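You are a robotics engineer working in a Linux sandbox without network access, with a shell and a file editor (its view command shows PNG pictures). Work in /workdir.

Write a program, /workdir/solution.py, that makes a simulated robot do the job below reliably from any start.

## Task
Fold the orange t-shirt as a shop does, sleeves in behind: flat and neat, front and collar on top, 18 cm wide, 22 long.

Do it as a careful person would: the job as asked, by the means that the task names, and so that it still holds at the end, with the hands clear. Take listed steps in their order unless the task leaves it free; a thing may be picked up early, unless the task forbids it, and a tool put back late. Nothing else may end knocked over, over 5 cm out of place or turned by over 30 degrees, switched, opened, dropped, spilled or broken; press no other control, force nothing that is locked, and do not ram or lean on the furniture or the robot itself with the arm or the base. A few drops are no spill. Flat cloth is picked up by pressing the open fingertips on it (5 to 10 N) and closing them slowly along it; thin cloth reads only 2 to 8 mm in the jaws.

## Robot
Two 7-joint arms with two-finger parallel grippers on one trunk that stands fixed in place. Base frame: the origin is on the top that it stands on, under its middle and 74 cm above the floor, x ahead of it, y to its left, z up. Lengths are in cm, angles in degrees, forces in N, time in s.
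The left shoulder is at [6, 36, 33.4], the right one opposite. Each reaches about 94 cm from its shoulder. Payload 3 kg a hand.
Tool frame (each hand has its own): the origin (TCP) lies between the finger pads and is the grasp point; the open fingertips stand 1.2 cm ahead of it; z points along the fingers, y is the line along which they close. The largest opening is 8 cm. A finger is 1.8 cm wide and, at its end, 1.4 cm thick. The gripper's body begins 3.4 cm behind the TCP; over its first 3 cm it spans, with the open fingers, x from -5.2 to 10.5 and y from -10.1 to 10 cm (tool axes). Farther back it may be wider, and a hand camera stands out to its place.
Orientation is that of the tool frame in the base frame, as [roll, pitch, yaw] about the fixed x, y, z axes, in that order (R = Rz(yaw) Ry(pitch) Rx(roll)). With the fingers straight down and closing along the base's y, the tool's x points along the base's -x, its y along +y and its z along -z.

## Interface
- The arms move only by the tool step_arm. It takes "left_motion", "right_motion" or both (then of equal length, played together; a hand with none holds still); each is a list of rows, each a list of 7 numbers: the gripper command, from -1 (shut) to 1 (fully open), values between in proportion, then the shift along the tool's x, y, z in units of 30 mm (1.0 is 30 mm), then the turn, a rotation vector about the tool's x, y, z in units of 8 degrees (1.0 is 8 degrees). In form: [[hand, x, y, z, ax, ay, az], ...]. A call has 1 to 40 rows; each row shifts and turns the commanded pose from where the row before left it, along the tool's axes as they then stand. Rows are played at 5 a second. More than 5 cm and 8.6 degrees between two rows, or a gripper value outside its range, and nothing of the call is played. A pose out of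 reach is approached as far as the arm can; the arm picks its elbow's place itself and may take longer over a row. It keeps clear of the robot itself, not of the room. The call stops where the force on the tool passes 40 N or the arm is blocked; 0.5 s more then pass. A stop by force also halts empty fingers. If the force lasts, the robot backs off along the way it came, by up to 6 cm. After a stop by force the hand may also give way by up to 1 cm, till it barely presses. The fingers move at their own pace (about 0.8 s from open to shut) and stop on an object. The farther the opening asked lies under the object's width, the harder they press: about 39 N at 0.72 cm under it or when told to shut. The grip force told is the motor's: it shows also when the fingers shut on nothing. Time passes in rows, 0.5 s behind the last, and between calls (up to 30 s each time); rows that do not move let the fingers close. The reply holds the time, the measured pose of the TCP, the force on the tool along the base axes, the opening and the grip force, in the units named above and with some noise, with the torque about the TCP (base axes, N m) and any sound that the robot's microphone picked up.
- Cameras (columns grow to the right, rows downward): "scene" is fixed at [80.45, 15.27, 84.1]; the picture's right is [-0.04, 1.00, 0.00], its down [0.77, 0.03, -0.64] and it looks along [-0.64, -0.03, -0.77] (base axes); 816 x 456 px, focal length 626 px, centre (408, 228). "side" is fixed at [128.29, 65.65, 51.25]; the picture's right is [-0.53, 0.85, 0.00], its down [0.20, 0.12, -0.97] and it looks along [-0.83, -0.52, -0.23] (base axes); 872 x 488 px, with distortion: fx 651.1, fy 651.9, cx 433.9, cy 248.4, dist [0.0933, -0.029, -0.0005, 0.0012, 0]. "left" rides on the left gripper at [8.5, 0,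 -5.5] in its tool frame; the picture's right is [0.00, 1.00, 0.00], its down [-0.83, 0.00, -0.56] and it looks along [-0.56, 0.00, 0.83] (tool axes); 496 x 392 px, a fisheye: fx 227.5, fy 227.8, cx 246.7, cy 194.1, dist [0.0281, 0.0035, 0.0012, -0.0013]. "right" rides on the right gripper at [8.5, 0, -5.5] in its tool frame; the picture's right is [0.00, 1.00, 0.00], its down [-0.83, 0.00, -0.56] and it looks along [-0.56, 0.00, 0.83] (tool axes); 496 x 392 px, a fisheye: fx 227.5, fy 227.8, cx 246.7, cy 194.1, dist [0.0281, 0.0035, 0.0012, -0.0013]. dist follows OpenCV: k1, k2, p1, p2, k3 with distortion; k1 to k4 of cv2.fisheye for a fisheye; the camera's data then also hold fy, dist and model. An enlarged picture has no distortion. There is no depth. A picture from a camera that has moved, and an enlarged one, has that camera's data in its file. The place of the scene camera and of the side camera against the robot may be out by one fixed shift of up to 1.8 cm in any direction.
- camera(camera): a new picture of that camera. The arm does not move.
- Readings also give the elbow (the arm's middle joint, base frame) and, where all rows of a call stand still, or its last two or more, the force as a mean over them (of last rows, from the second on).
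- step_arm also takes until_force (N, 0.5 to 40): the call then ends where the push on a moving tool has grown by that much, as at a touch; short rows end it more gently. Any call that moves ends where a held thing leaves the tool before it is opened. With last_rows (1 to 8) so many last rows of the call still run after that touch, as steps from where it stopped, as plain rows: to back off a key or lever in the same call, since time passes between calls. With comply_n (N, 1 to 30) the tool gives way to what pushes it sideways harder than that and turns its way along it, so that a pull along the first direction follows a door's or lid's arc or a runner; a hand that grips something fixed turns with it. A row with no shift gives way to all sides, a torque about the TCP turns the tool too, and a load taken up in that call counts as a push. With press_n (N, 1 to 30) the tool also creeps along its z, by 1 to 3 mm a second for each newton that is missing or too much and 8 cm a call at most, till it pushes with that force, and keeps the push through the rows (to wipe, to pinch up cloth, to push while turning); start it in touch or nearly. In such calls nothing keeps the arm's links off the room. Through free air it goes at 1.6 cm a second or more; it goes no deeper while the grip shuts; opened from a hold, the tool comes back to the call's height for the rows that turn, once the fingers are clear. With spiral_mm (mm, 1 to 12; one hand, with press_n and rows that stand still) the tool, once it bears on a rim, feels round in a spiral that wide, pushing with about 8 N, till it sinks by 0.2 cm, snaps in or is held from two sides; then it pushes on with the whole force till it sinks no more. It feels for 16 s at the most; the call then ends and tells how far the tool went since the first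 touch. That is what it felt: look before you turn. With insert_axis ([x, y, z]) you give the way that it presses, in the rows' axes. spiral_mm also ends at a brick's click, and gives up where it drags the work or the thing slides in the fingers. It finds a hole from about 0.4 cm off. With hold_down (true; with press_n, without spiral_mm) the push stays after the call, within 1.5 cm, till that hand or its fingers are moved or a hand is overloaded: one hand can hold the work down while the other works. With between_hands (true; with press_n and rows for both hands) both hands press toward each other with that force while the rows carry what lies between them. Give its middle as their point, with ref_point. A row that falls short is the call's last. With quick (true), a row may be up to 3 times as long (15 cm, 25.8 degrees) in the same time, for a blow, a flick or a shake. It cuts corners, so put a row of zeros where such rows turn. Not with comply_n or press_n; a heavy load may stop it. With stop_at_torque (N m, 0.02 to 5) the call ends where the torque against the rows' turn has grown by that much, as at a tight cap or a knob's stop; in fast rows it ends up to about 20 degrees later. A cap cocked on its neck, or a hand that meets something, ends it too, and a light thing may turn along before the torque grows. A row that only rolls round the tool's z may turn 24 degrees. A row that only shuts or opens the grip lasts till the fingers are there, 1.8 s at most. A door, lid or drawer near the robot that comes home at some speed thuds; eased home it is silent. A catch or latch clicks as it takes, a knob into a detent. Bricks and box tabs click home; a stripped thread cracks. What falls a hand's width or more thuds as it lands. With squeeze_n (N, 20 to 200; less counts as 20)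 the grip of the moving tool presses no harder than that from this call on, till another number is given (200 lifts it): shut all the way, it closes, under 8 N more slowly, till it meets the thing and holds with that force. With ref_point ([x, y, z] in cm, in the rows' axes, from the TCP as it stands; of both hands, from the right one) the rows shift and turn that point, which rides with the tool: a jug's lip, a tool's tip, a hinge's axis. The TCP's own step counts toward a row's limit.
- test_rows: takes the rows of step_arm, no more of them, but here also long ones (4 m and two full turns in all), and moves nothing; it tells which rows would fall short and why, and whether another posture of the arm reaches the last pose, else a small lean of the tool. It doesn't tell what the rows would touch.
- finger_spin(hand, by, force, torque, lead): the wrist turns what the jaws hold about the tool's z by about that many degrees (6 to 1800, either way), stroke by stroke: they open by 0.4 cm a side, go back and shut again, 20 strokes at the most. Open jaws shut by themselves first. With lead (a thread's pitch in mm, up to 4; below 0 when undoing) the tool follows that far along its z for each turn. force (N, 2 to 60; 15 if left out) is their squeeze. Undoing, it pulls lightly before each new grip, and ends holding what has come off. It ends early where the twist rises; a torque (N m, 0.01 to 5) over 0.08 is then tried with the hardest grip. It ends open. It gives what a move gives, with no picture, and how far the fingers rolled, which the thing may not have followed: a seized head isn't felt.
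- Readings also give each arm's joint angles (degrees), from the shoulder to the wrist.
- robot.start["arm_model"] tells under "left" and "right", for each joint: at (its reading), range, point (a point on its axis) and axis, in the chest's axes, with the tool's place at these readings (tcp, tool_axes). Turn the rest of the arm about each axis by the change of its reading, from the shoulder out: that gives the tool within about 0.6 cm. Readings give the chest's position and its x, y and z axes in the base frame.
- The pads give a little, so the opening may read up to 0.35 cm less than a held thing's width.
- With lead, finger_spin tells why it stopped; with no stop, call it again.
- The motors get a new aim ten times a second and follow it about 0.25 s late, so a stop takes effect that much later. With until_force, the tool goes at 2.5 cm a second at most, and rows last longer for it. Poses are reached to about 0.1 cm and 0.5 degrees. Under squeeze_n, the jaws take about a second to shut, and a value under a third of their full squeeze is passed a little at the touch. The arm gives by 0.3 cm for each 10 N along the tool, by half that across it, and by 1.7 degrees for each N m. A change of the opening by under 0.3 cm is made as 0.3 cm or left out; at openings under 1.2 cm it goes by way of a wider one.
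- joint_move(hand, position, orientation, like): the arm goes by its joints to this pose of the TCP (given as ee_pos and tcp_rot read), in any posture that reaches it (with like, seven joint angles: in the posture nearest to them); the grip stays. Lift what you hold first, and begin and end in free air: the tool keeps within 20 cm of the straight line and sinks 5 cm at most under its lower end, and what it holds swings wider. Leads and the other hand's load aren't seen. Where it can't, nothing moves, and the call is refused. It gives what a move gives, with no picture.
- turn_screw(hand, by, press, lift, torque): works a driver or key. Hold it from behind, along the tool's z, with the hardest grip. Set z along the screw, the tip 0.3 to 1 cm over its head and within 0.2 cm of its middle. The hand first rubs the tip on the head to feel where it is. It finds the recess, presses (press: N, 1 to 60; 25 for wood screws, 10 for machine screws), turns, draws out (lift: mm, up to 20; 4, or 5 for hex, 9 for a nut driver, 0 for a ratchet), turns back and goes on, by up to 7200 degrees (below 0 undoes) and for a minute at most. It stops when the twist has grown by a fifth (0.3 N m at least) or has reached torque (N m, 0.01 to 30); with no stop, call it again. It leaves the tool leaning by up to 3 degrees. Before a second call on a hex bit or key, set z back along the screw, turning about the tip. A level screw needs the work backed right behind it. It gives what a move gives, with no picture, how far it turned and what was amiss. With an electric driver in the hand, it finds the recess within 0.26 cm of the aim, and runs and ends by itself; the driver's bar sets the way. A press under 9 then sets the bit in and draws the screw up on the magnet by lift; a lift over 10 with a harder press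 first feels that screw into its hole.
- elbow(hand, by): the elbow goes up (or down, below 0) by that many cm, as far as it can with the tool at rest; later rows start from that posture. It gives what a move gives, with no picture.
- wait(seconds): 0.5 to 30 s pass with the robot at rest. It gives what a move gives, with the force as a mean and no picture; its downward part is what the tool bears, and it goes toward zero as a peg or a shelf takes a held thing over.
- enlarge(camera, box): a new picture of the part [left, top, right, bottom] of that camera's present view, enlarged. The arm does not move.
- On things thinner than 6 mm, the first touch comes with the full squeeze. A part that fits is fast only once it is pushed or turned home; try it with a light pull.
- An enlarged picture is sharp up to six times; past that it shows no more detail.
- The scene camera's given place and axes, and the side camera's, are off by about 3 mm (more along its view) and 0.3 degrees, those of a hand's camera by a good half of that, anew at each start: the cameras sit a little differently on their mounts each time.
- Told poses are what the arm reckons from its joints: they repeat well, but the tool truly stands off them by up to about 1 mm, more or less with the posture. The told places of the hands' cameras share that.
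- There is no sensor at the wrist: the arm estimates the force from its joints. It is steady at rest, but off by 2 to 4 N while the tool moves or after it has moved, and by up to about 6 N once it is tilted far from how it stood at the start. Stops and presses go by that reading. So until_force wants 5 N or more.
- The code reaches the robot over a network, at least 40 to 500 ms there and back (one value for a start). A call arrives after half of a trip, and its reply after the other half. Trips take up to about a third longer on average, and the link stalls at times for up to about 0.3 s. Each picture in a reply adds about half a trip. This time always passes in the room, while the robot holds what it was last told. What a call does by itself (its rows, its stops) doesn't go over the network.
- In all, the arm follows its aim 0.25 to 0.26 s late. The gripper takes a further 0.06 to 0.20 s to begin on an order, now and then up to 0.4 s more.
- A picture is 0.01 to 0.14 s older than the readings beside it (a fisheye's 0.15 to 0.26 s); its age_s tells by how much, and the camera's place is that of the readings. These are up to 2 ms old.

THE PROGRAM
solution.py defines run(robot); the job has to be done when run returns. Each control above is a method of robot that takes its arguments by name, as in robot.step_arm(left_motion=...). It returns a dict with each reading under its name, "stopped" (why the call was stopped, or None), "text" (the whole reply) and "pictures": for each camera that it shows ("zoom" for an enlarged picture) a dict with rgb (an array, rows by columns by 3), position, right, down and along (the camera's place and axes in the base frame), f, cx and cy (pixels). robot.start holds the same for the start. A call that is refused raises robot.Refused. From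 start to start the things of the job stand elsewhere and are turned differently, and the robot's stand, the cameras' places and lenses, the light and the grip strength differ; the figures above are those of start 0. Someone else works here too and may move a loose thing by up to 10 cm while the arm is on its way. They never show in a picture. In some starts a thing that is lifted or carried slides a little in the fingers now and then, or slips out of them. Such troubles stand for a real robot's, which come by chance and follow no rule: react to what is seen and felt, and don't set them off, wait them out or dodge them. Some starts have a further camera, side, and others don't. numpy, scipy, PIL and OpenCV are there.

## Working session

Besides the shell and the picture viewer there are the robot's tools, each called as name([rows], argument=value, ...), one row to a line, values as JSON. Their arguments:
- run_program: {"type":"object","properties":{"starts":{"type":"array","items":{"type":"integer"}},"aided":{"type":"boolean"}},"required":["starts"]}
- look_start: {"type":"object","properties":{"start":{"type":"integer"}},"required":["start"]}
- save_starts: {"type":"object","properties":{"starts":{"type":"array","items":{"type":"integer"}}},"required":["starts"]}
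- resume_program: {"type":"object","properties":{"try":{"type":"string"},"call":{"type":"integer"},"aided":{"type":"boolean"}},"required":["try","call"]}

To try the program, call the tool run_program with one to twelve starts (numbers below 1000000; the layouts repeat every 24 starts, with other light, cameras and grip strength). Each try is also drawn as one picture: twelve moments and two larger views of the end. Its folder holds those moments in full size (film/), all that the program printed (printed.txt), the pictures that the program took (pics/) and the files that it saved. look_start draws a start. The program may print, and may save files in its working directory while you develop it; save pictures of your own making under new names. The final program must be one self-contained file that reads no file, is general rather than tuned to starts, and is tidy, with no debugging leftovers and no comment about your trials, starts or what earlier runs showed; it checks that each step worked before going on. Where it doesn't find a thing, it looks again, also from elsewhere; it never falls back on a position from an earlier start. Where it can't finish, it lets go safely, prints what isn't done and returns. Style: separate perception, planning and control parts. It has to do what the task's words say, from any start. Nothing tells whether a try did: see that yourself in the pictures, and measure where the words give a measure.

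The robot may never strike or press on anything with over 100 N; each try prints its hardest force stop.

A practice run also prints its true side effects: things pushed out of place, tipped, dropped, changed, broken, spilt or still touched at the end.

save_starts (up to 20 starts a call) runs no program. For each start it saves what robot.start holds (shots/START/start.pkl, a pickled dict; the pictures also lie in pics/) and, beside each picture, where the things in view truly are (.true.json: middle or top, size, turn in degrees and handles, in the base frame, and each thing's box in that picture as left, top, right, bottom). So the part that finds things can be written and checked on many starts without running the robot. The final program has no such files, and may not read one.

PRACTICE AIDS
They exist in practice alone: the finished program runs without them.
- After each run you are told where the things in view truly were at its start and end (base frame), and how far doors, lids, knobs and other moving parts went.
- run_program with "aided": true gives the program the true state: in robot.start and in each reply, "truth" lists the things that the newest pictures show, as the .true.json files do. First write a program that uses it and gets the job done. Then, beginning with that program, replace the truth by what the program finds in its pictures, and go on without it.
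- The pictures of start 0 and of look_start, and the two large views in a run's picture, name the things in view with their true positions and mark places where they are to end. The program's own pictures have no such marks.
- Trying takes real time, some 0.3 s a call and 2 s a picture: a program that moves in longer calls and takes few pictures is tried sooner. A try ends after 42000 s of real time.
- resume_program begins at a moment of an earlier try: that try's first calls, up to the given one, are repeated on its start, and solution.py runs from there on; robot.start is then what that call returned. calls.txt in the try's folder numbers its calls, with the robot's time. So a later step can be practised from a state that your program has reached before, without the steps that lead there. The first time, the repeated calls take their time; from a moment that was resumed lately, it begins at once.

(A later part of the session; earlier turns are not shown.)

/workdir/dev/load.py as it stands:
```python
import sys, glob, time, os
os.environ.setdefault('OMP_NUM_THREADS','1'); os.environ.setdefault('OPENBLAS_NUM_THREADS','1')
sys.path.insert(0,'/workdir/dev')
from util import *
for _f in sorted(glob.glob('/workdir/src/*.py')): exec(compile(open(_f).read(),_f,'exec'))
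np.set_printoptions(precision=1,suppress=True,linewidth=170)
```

```bash
cd /workdir; python3 dev/story.py '023_*' > tmp/story023.txt; cut -c1-200 tmp/story023.txt | head -90
```

```text
== 023_start122  {'HEM_CLEAR': -1.5, 'MIDDLE_INSET': 2.5, 'FOLD_AWAY': 1.0, 'RIDGE_STRETCH': 1.0} tips
 #8 T9 hang 1 l0.22 r0.22 w=29.3/50.0 HEM^
 #28 T488 hang 2 l0.22 r0.25 w=None/27.0 ->0.8 [2.4 1.2 0.4]
 #44 T967 fold 3 l0.32 r0.34 !final strip [16.1 42.7] 92 star 38 2.8
 #59 T1342 fold 4 l0.83 r0.67 !final packet [17.5 22.6] 87 star 49 4.4 !done 17.5 cm wide and 22.6 cm long T 1723
== 023_start125  {'HEM_CLEAR': -3.0, 'MIDDLE_INSET': 2.5, 'FOLD_AWAY': 1.0, 'RIDGE_STRETCH': 0.2} tips
 #8 T10 hang 1 l0.4 r0.33 w=27.8/50.0 tips
 #27 T778 hang 2 l0.46 r0.4 w=43.3/50.0 HEM
 #48 T1427 hang 3 l0.26 r0.31 w=None/28.9 ->0.7 [5. 1.5 0.5] HEM^
 #70 T1766 hang 4 l0.4 r0.33 w=None/28.9 ->0.9 [6.9 2.6 1.8]
 #85 T2275 fold 5 l0.4 r0.24 !final strip [16.7 36.7] 76 star 32 5.3
 #101 T2715 fold 6 NOWAY !Starting over: the middle of the shirt is out of reach. tips
 #105 T2718 hang 6 l0.42 r0.55 w=14.4/50.0 HEM
 #127 T3277 hang 7 l0.35 r0.37 w=25.3/30.3 tips
 #147 T3682 hang 8 l0.44 r0.59 !there is no cloth between the fingers tips
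 #168 T4084 hang 9 l0.31 r0.64 w=33.3/50.0 tips
 #192 T4560 hang 10 l0.62 r0.42 w=30.7/50.0 HEM
 #213 T4920 hang 11 l0.33 r0.29 w=25.1/28.3 tips
 #235 T5278 hang 12 l0.24 r0.0 !there is no cloth between the fingers tips
 #251 T5419 hang 13 l0.68 r0.46 w=33.9/50.0 HEM^
 #272 T5737 hang 14 l0.31 r0.22 w=None/28.9 ->0.8 [4.1 3.2 1. ] HEM^
 #293 T5914 hang 15 l0.42 r0.26 w=None/28.6 ->0.5 [5.4 2. 0.7]
 #309 T6129 fold 16 l0.33 r0.42 !final strip [16. 40.7] 92 star 36 3.4
 #325 T6298 fold 17 l0.73 r0.75 !final packet [17.7 21.3] 86 star 54 5.2 !done 17.7 cm wide and 21.3 cm long T 6519
== 023_start128  {'HEM_CLEAR': -1.5, 'MIDDLE_INSET': 3.1, 'FOLD_AWAY': 1.0, 'RIDGE_STRETCH': 0.2} tips
 #8 T11 hang 1 l0.39 r0.41 w=27.9/50.0 HEM
 #29 T997 hang 2 l0.32 r0.3 w=25.7/29.7 tips
 #50 T1530 hang 3 l0.35 r0.3 w=39.9/50.0 HEM^
 #71 T2015 hang 4 l0.16 r0.21 w=None/26.8 ->0.9 [5.8 3. 1.2] HEM
 #91 T2396 hang 5 NOWAY tips
 #91 T2396 hang 5 NOWAY tips
 #91 T2396 hang 5 NOWAY tips
 #91 T2396 hang 5 NOWAY tips
 #91 T2396 hang 5 NOWAY tips
 #91 T2396 hang 5 NOWAY tips
 #91 T2396 hang 5 NOWAY
 #91 T2396 fold 5 NOWAY
 #91 T2396 fold 5 l0.37 tips
 #108 T2741 hang 6 l0.39 r0.35 w=36.1/50.0 HEM^
 #128 T3262 hang 7 l0.25 r0.3 !there is no cloth between the fingers tips
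 #148 T3637 hang 8 l0.3 r0.37 w=27.4/50.0 tips
 #170 T4328 hang 9 l0.67 r0.41 w=29.5/50.0 tips
 #192 T4895 hang 10 l0.51 r0.39 w=37.8/50.0 tips
 #212 T5371 hang 11 l0.37 r0.39 w=38.6/50.0 tips
 #231 T5675 hang 12 l0.48 r0.3 w=None/50.0 tips
 #250 T5924 hang 13 l0.37 r0.64 w=33.8/50.0 tips
 #269 T6189 hang 14 l0.37 r0.3 w=37.3/50.0 tips
 #288 T6500 hang 15 l0.28 r0.39 w=33.9/50.0 HEM^
 #307 T6780 hang 16 l0.25 r0.25 w=None/27.9 HEM
 #328 T7030 hang 17 l0.53 r0.35 w=26.1/30.7 tips
 #349 T7281 hang 18 l0.55 r0.32 w=33.6/50.0 HEM
 #369 T7549 hang 19 l0.28 r0.28 w=None/29.7 ->0.9 [5.3 0.4 2.4] HEM
 #391 T7786 hang 20 l0.18 r0.37 w=None/30.8 ->1.0 [8.4 1.7 1.2] HEM
 #414 T7983 hang 21 l0.25 r0.39 w=None/27.9 ->0.9 [8.6 1.4 0.9]
 #433 T8222 fold 22 l0.37 r0.35 !final strip [20.4 40.3] 80 star 32 3.9
 #450 T8420 fold 23 T 8420
== 023_start129  {'HEM_CLEAR': -3.0, 'MIDDLE_INSET': 3.1, 'FOLD_AWAY': 1.0, 'RIDGE_STRETCH': 1.0} tips
 #8 T9 hang 1 l0.66 r0.2 w=23.4/50.0 tips
 #30 T938 hang 2 l0.27 r0.56 w=45.7/50.0 HEM
 #49 T1591 hang 3 l0.25 r0.29 w=None/29.1 ->0.9 [3.6 0.3 1.1] HEM^
 #71 T2036 hang 4 l0.4 r0.33 w=None/29.0 ->1.0 [3.1 0.8 1.4]
 #87 T2386 fold 5 l0.31 r0.23 !final strip [20.4 43.2] 83 star 32 2.9
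 #103 T2651 fold 6 !the shirt seems to have been moved
 #110 T2663 fold 7 l0.64 r0.59 !final packet [19.2 22.5] 85 star 44 4.4 !done 19.2 cm wide and 22.5 cm long T 2955
== 023_start131  {'HEM_CLEAR': -1.5, 'MIDDLE_INSET': 2.5, 'FOLD_AWAY': 2.0, 'RIDGE_STRETCH': 1.0} tips
 #9 T12 hang 1 l0.63 r0.24 w=33.9/50.0 HEM^
 #27 T688 hang 2 l0.45 r0.54 w=24.3/28.8 tips
 #47 T1272 hang 3 l0.66 r0.48 w=37.2/50.0 HEM
 #67 T1827 hang 4 l0.42 r0.45 w=None/29.1 ->1.1 [4.3 2.7 0.5] HEM
 #88 T2354 hang 5 l0.45 r0.36 w=26.7/29.0 ->1.1 [5.2 2.7 0.5]
 #106 T2778 fold 6 l0.39 r0.36 !final strip [16.3 42. ] 91 star 39 3.4
 #122 T3132 fold 7 l0.75 r0.63 !final packet [16.8 21.9] 83 star 53 4.9 !done 16.8 cm wide and 21.9 cm long T 3489
== 023_start133  {'HEM_CLEAR': -3.0, 'MIDDLE_INSET': 2.5, 'FOLD_AWAY': 2.0, 'RIDGE_STRETCH': 0.2} tips
 #8 T9 hang 1 l0.4 r0.31 w=29.0/50.0 HEM
 #29 T793 hang 2 NOWAY tips
 #29 T793 hang 2 l0.31 r0.47 w=40.7/50.0 HEM
 #49 T1385 hang 3 l0.25 r0.25 w=None/29.0 ->0.3 [2.6 0.8 0.6]
 #65 T1742 fold 4 l0.5 r0.34 !final strip [16.2 42.2] 90 star 38 3.4
 #82 T2112 fold 5 l0.68 r0.68 !final packet [17.5 21.4] 86 star 59 5.0 !done 17.5 cm wide and 21.4 cm long T 2550
== 023_start135  {'HEM_CLEAR': -1.5, 'MIDDLE_INSET': 3.1, 'FOLD_AWAY': 2.0, 'RIDGE_STRETCH': 0.2} tips
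 #9 T11 hang 1 l0.23 r0.33 w=34.8/50.0 HEM^
 #28 T690 hang 2 l0.15 r0.2 w=None/28.7 ->1.1 [3.8 2.6 1.1] HEM
 #49 T1072 hang 3 l0.38 r0.25 w=25.3/29.1 tips
 #71 T1464 hang 4 l0.25 r0.33 w=46.8/50.0 HEM^
 #91 T1927 hang 5 l0.25 r0.28 w=None/27.9 ->1.1 [4. 2.7 1.2]
 #108 T2298 fold 6 l0.35 r0.35 !final strip [18.6 41.8] 82 star 47 3.4
 #124 T2615 fold 7 l0.62 r0.7 !final packet [18.2 21.8] 80 star 44 5.1 !done 18.2 cm wide and 21.8 cm long T 3061
== 023_start136  {'HEM_CLEAR': -3.0, 'MIDDLE_INSET': 3.1, 'FOLD_AWAY': 2.0, 'RIDGE_STRETCH': 1.0} tips
 #8 T10 hang 1 l0.29 r0.46 w=28.6/50.0 HEM
 #30 T772 hang 2 l0.27 r0.44 w=None/28.0 ->0.9 [7.1 2.4 1.5] HEM
```

```bash
cd /workdir; cut -c1-200 tmp/story023.txt | tail -n +91; cat dev/zoom.py
```

```text
 #52 T1225 hang 3 l0.34 r0.42 w=28.5/30.6 ->0.7 [7.7 1.5 0.5] HEM
 #74 T1636 hang 4 l0.46 r0.4 w=None/27.5 ->0.9 [7.3 1.9 1.8]
 #91 T2075 fold 5 l0.38 r0.38 !final strip [18.1 40.8] 86 star 39 4.4
 #107 T2483 fold 6 l0.63 r0.5 !final packet [18.8 22. ] 83 star 53 5.5 !done 18.8 cm wide and 22.0 cm long T 2794
== 023_start139  {'HEM_CLEAR': -1.5, 'MIDDLE_INSET': 2.5, 'FOLD_AWAY': 1.0, 'RIDGE_STRETCH': 1.0} tips
 #8 T13 hang 1 l0.42 r0.25 w=27.0/50.0 ->1.7 [7.3 3. 4.2] tips
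 #28 T671 hang 2 l0.42 r0.62 w=33.2/50.0 tips
 #48 T1266 hang 3 l0.4 r0.23 w=38.9/50.0 tips
 #67 T1658 hang 4 l0.47 r0.53 w=30.4/50.0 tips
 #90 T2332 hang 5 l0.28 r0.45 w=47.7/50.0 tips
 #110 T2877 hang 6 l0.4 r0.4 w=47.0/50.0 tips
 #129 T3333 hang 7 l0.0 r0.3 !there is no cloth between the fingers tips
 #144 T3513 hang 8 l0.38 r0.42 w=30.8/50.0 HEM^
 #165 T4023 hang 9 l0.23 r0.28 !stopped in row 16 left hand: the held thing left the tool; t tips
 #184 T4289 hang 10 l0.6 r0.3 w=29.9/50.0 tips
 #207 T4755 hang 11 l0.33 r0.38 w=43.3/50.0 tips
 #227 T5090 hang 12 l0.33 r0.05 !there is no cloth between the fingers tips
 #244 T5301 hang 13 l0.25 r0.47 w=39.3/50.0 tips
 #264 T5592 hang 14 l0.55 r0.35 w=41.7/50.0 tips
 #283 T5802 hang 15 l0.6 r0.65 w=29.2/50.0 tips
 #303 T6180 hang 16 NOWAY tips
 #303 T6180 hang 16 l0.72 r0.4 w=24.5/50.0 HEM
 #326 T6609 hang 17 l0.47 r0.3 w=None/28.1 HEM
 #348 T6850 hang 18 l0.47 r0.3 w=27.0/28.4 HEM
 #369 T7075 hang 19 l0.5 r0.3 w=25.2/26.6 HEM
 #390 T7272 hang 20 l0.38 r0.25 w=None/28.6 HEM
 #412 T7476 hang 21 l0.42 r0.35 w=None/29.1 HEM
 #434 T7703 hang 22 l0.42 r0.25 w=None/27.3 HEM
 #456 T7895 hang 23 T 7895
== 023_start140  {'HEM_CLEAR': -3.0, 'MIDDLE_INSET': 2.5, 'FOLD_AWAY': 1.0, 'RIDGE_STRETCH': 0.2} tips
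 #8 T10 hang 1 l0.28 r0.73 w=29.0/50.0 HEM
 #28 T942 hang 2 l0.25 r0.51 w=27.0/29.1 ->1.3 [8.1 4.3 0.5] HEM
 #49 T1379 hang 3 l0.26 r0.63 w=25.8/29.1 tips
 #70 T1838 hang 4 l0.32 r0.26 w=45.2/50.0 !there is no cloth between the fingers tips
 #91 T2408 hang 5 l0.39 r0.2 w=25.5/50.0 tips
 #115 T3246 hang 6 l0.32 r0.25 w=32.7/50.0 tips
 #137 T3770 hang 7 NOWAY tips
 #137 T3770 hang 7 l0.16 r0.39 w=46.8/50.0 HEM^
 #157 T4264 hang 8 l0.36 r0.37 w=20.5/28.2 tips
 #176 T4606 hang 9 l0.28 r0.63 w=34.7/50.0 HEM^
 #196 T4972 hang 10 l0.36 r0.0 !there is no cloth between the fingers HEM^
 #211 T5111 hang 11 l0.42 r0.4 w=22.4/28.6 tips
 #231 T5424 hang 12 l0.43 r0.39 w=36.3/50.0 HEM^
 #252 T5685 hang 13 l0.25 r0.24 w=None/28.6 ->0.7 [3.1 1.9 0.6] HEM^
 #272 T5848 hang 14 l0.29 r0.49 w=None/29.7 ->0.9 [4.4 1.4 1.4]
 #288 T6047 fold 15 l0.31 r0.35 !final strip [17.6 42.1] 79 star 50 3.6
 #304 T6238 fold 16 l0.73 r0.62 !final packet [16.6 22.5] 75 star 58 6.1 T 6476
== 023_start142  {'HEM_CLEAR': -1.5, 'MIDDLE_INSET': 3.1, 'FOLD_AWAY': 1.0, 'RIDGE_STRETCH': 0.2} tips
 #9 T11 hang 1 l0.47 r0.25 w=32.2/50.0 HEM
 #32 T655 hang 2 l0.53 r0.15 w=28.1/30.6 ->1.4 [5.7 3.2 1.1] HEM
 #55 T1096 hang 3 l0.31 r0.4 w=27.7/29.6 ->1.1 [5.4 1.6 0.9]
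 #72 T1515 fold 4 l0.22 r0.31 !final strip [19.1 41.8] 83 star 33 3.3
 #89 T2165 fold 5 !the shirt seems to have been moved
 #97 T2179 fold 6 l0.71 r0.53 !final packet [18.1 22.9] 85 star 36 4.8 !done 18.1 cm wide and 22.9 cm long T 2659
== 023_start143  {'HEM_CLEAR': -3.0, 'MIDDLE_INSET': 3.1, 'FOLD_AWAY': 1.0, 'RIDGE_STRETCH': 1.0} tips
 #8 T10 hang 1 l0.53 r0.27 w=27.8/50.0 HEM^
 #29 T815 hang 2 NOWAY HEM^
 #29 T815 hang 2 l0.4 r0.59 !stopped in row 19 left hand: the held thing left the tool; t tips
 #47 T1330 hang 3 l0.48 r0.24 w=31.2/50.0 HEM^
 #66 T1920 hang 4 l0.38 r0.24 w=26.5/28.4 tips
 #86 T2406 hang 5 l0.24 r0.0 !there is no cloth between the fingers HEM
 #101 T2611 hang 6 l0.63 r0.45 w=24.2/29.5 tips
 #122 T3144 hang 7 l0.25 r0.65 w=32.9/50.0 HEM
 #146 T3712 hang 8 l0.2 r0.18 w=None/29.9 ->0.8 [6.6 0.4 0.5] HEM
 #166 T4084 hang 9 l0.35 r0.39 w=None/29.8 ->0.9 [8.2 0.5 0.7] HEM
 #189 T4442 hang 10 l0.3 r0.28 w=None/28.7 ->1.1 [7.4 0.8 0.8]
 #207 T4725 fold 11 l0.36 r0.25 !final strip [19.1 41. ] 88 star 30 5.2
 #224 T4994 fold 12 l0.62 r0.57 !final packet [23. 23.1] 77 star 37 5.3 !Starting over: the shirt is 23.0 cm wide and 23.1 cm long, a tips
 #243 T5276 hang 13 l0.72 r0.53 w=17.4/50.0 HEM
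 #265 T5638 hang 14 l0.4 r0.3 w=None/29.7 ->1.1 [8.1 1.8 0.4] HEM
 #286 T5821 hang 15 l0.38 r0.41 w=None/27.3 HEM
 #308 T6025 hang 16 l0.34 r0.22 w=None/29.2 ->1.4 [8.8 2.2 1.1] HEM
 #329 T6200 hang 17 l0.37 r0.21 w=None/28.5 HEM
 #350 T6397 hang 18 l0.37 r0.21 w=None/28.6 ->1.5 [8.6 2. 1.5] HEM
 #371 T6600 hang 19 l0.37 r0.19 w=None/27.3 ->1.4 [8.1 1.9 1.3]
 #388 T6769 fold 20 l0.23 r0.33 !final strip [17. 40.7] 84 star 32 5.4
 #404 T6948 fold 21 l0.47 r0.41 !final packet [17.8 23.3] 79 star 44 6.2 T 7140
exec(open('/workdir/dev/load.py').read()); import re
# zoom.py cols px run:index ... : the enlarged picture of each look, laid out on the table (a~b = slice); CROP=size centres on the shirt
cols,n=int(sys.argv[1]),int(sys.argv[2]); ims=[]; crop=float(os.environ.get('CROP',0))
def grid(c,h):
    g=np.dstack([*np.meshgrid(np.linspace(c[0]-h,c[0]+h,n),np.linspace(c[1]-h,c[1]+h,n),indexing='ij')]); return np.dstack([g,0*g[...,0]+(1.5 if crop else .5)])
for a in sys.argv[3:]:
    r,k=a.split(':'); r=r if '_' in r else os.environ['RUN']+'_start'+r; P,N,L=shots_of(r)
    for i in eval(f'list(range(len(N)))[{k.replace("~",":")}]' if '~' in k else f'[{k}]'):
        f=P[N[i]]; g=grid((29,0),29)
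        if crop:
            g=grid(Scene([View(pic(P[N[i]-2+j])) for j,s in enumerate(SIDES)]).centre,crop/2)
            if i==-1 and 'NOTE final' in L: f=P[N[i]+1]
        im=View(pic(f)).sample(g)[0].astype(float); im=np.clip(im*225/np.percentile(im[...,0],97),0,255).astype(np.uint8); cv2.putText(im,f'{r[9:]}:{i}',(4,16),0,.55,(255,255,255),1); ims.append(im)
        if os.environ.get('MARK'):
            px=lambda p:tuple(np.round((np.array(p[:2])-g[0,0,:2])/(g[1,0,0]-g[0,0,0]))[::-1].astype(int).tolist()); parts=re.split(r'^LOOK',L,flags=re.M)[1:]; j=i%len(N)
            for jj in (j,j-1):
                R=[l for l in parts[jj].split('\n') if l.startswith('reach') and not l.endswith('None')]
                if not R or jj<0: continue
                R=eval(re.split(r'\] \d+s ',R[-1])[1],{'array':np.array})
                for (p,c,cost,o),st in zip(R[3],R[4]):
                    if jj==j: cv2.line(im,px(p-toward(c)*o/2),px(p+toward(c)*o/2),(0,0,255) if cost<50 else (255,0,0),2)
                    else: cv2.circle(im,px(st[6:8]),4,(0,255,255),1)
tile(ims,cols,'/workdir/tmp/s.jpg')
```

```bash
cd /workdir; CROP=32 RUN=023 python3 dev/zoom.py 5 310 122:-1 125:-1 129:-1 131:-1 133:-1 135:-1 136:-1 142:-1 140:-1 143:-1; cp tmp/s.jpg tmp/packets023.jpg
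```

```text
(no output)
```

View /workdir/tmp/s.jpg

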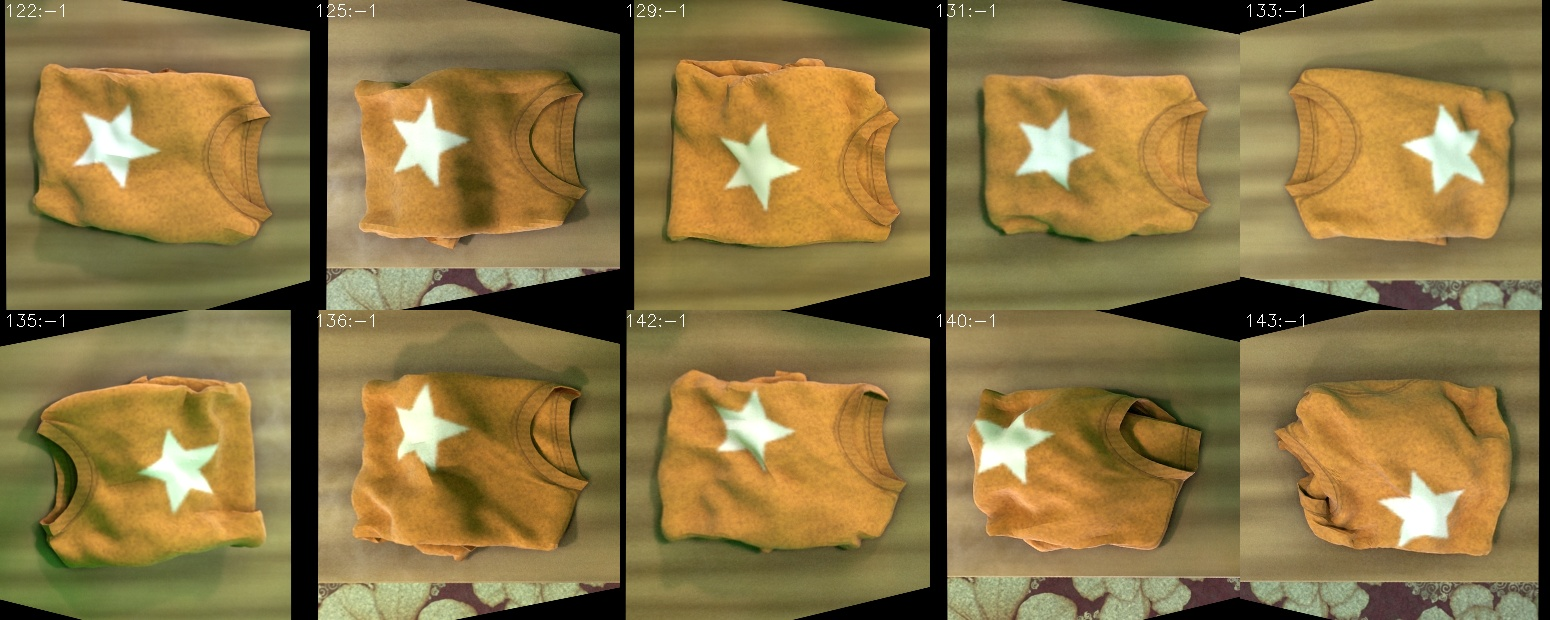

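```bash
cd /workdir; MARK=1 RUN=023 python3 dev/zoom.py 6 262 128:0~23; cp tmp/s.jpg tmp/seq128.jpg
```

```text
(no output)
```

View /workdir/tmp/s.jpg

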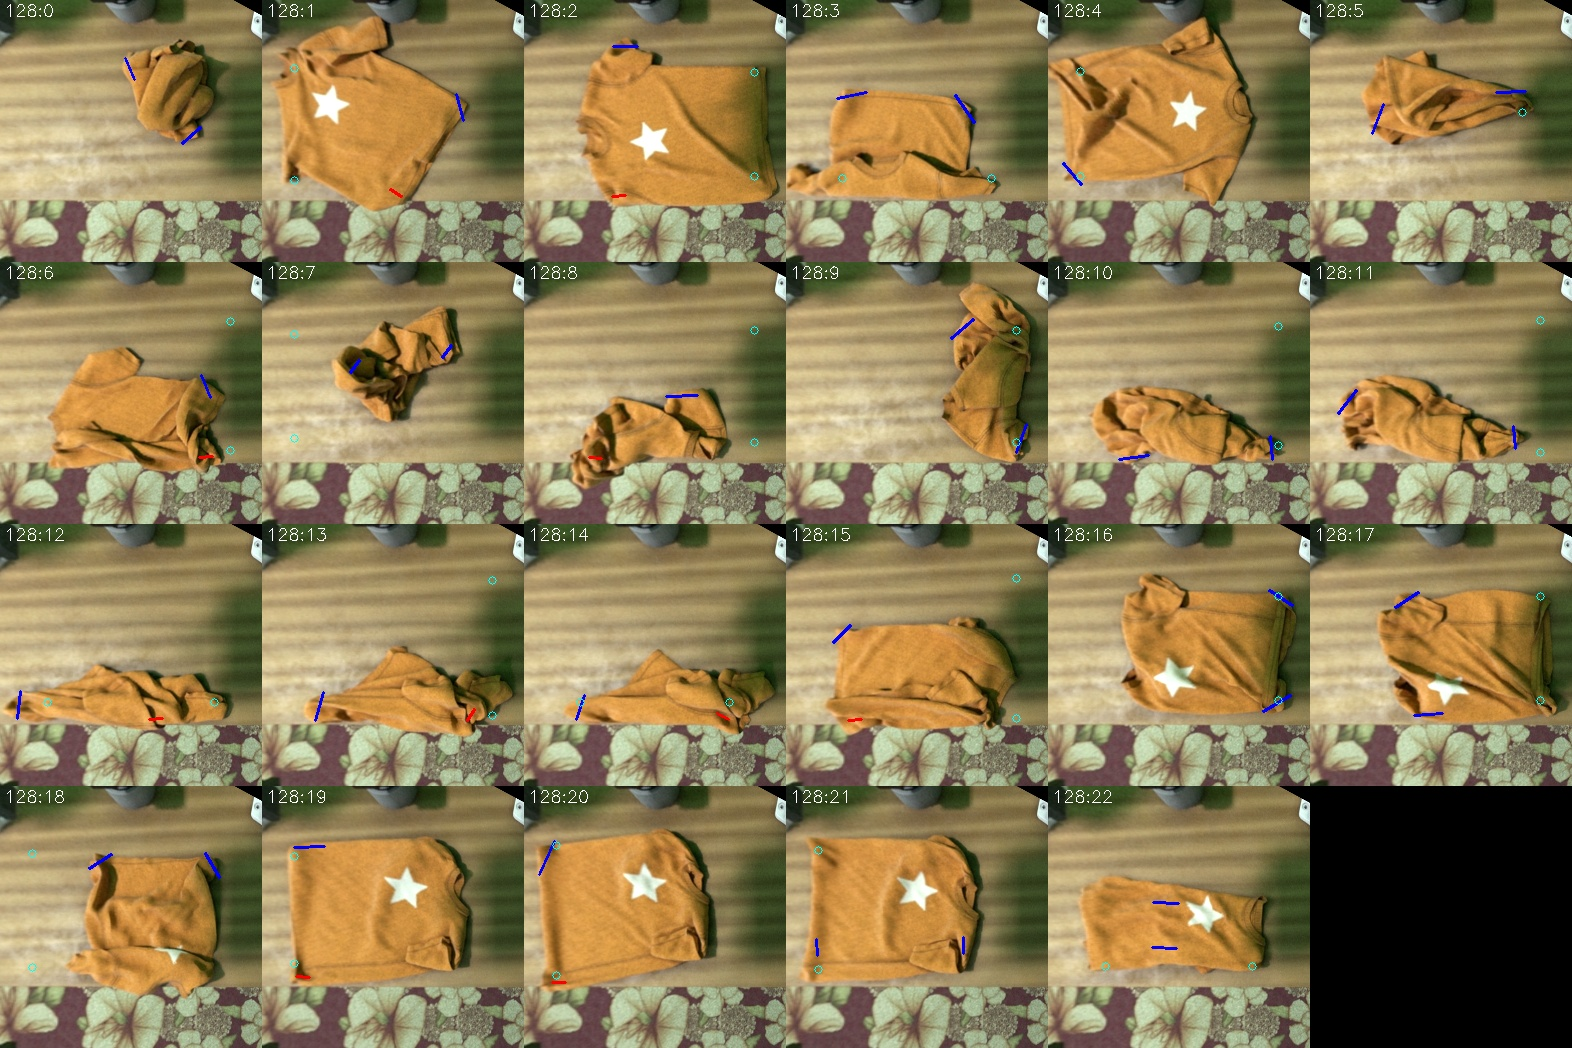

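```bash
cd /workdir; MARK=1 RUN=023 python3 dev/zoom.py 6 262 139:0~23; cp tmp/s.jpg tmp/seq139.jpg; MARK=1 RUN=023 python3 dev/zoom.py 6 262 125:0~18; cp tmp/s.jpg tmp/seq125.jpg; MARK=1 RUN=023 python3 dev/zoom.py 6 262 140:0~17; cp tmp/s.jpg tmp/seq140.jpg; MARK=1 RUN=023 python3 dev/zoom.py 6 262 143:0~22; cp tmp/s.jpg tmp/seq143.jpg;  MARK=1 RUN=023 python3 dev/zoom.py 6 262 122:1~4 129:1~4 131:1~7 133:1~5 142:1~3 135:1~7; cp tmp/s.jpg tmp/seqA.jpg; MARK=1 RUN=023 python3 dev/zoom.py 6 262 142:3~5 136:1~6 129:4~6; cp tmp/s.jpg tmp/seqB.jpg
```

```text
(no output)
```

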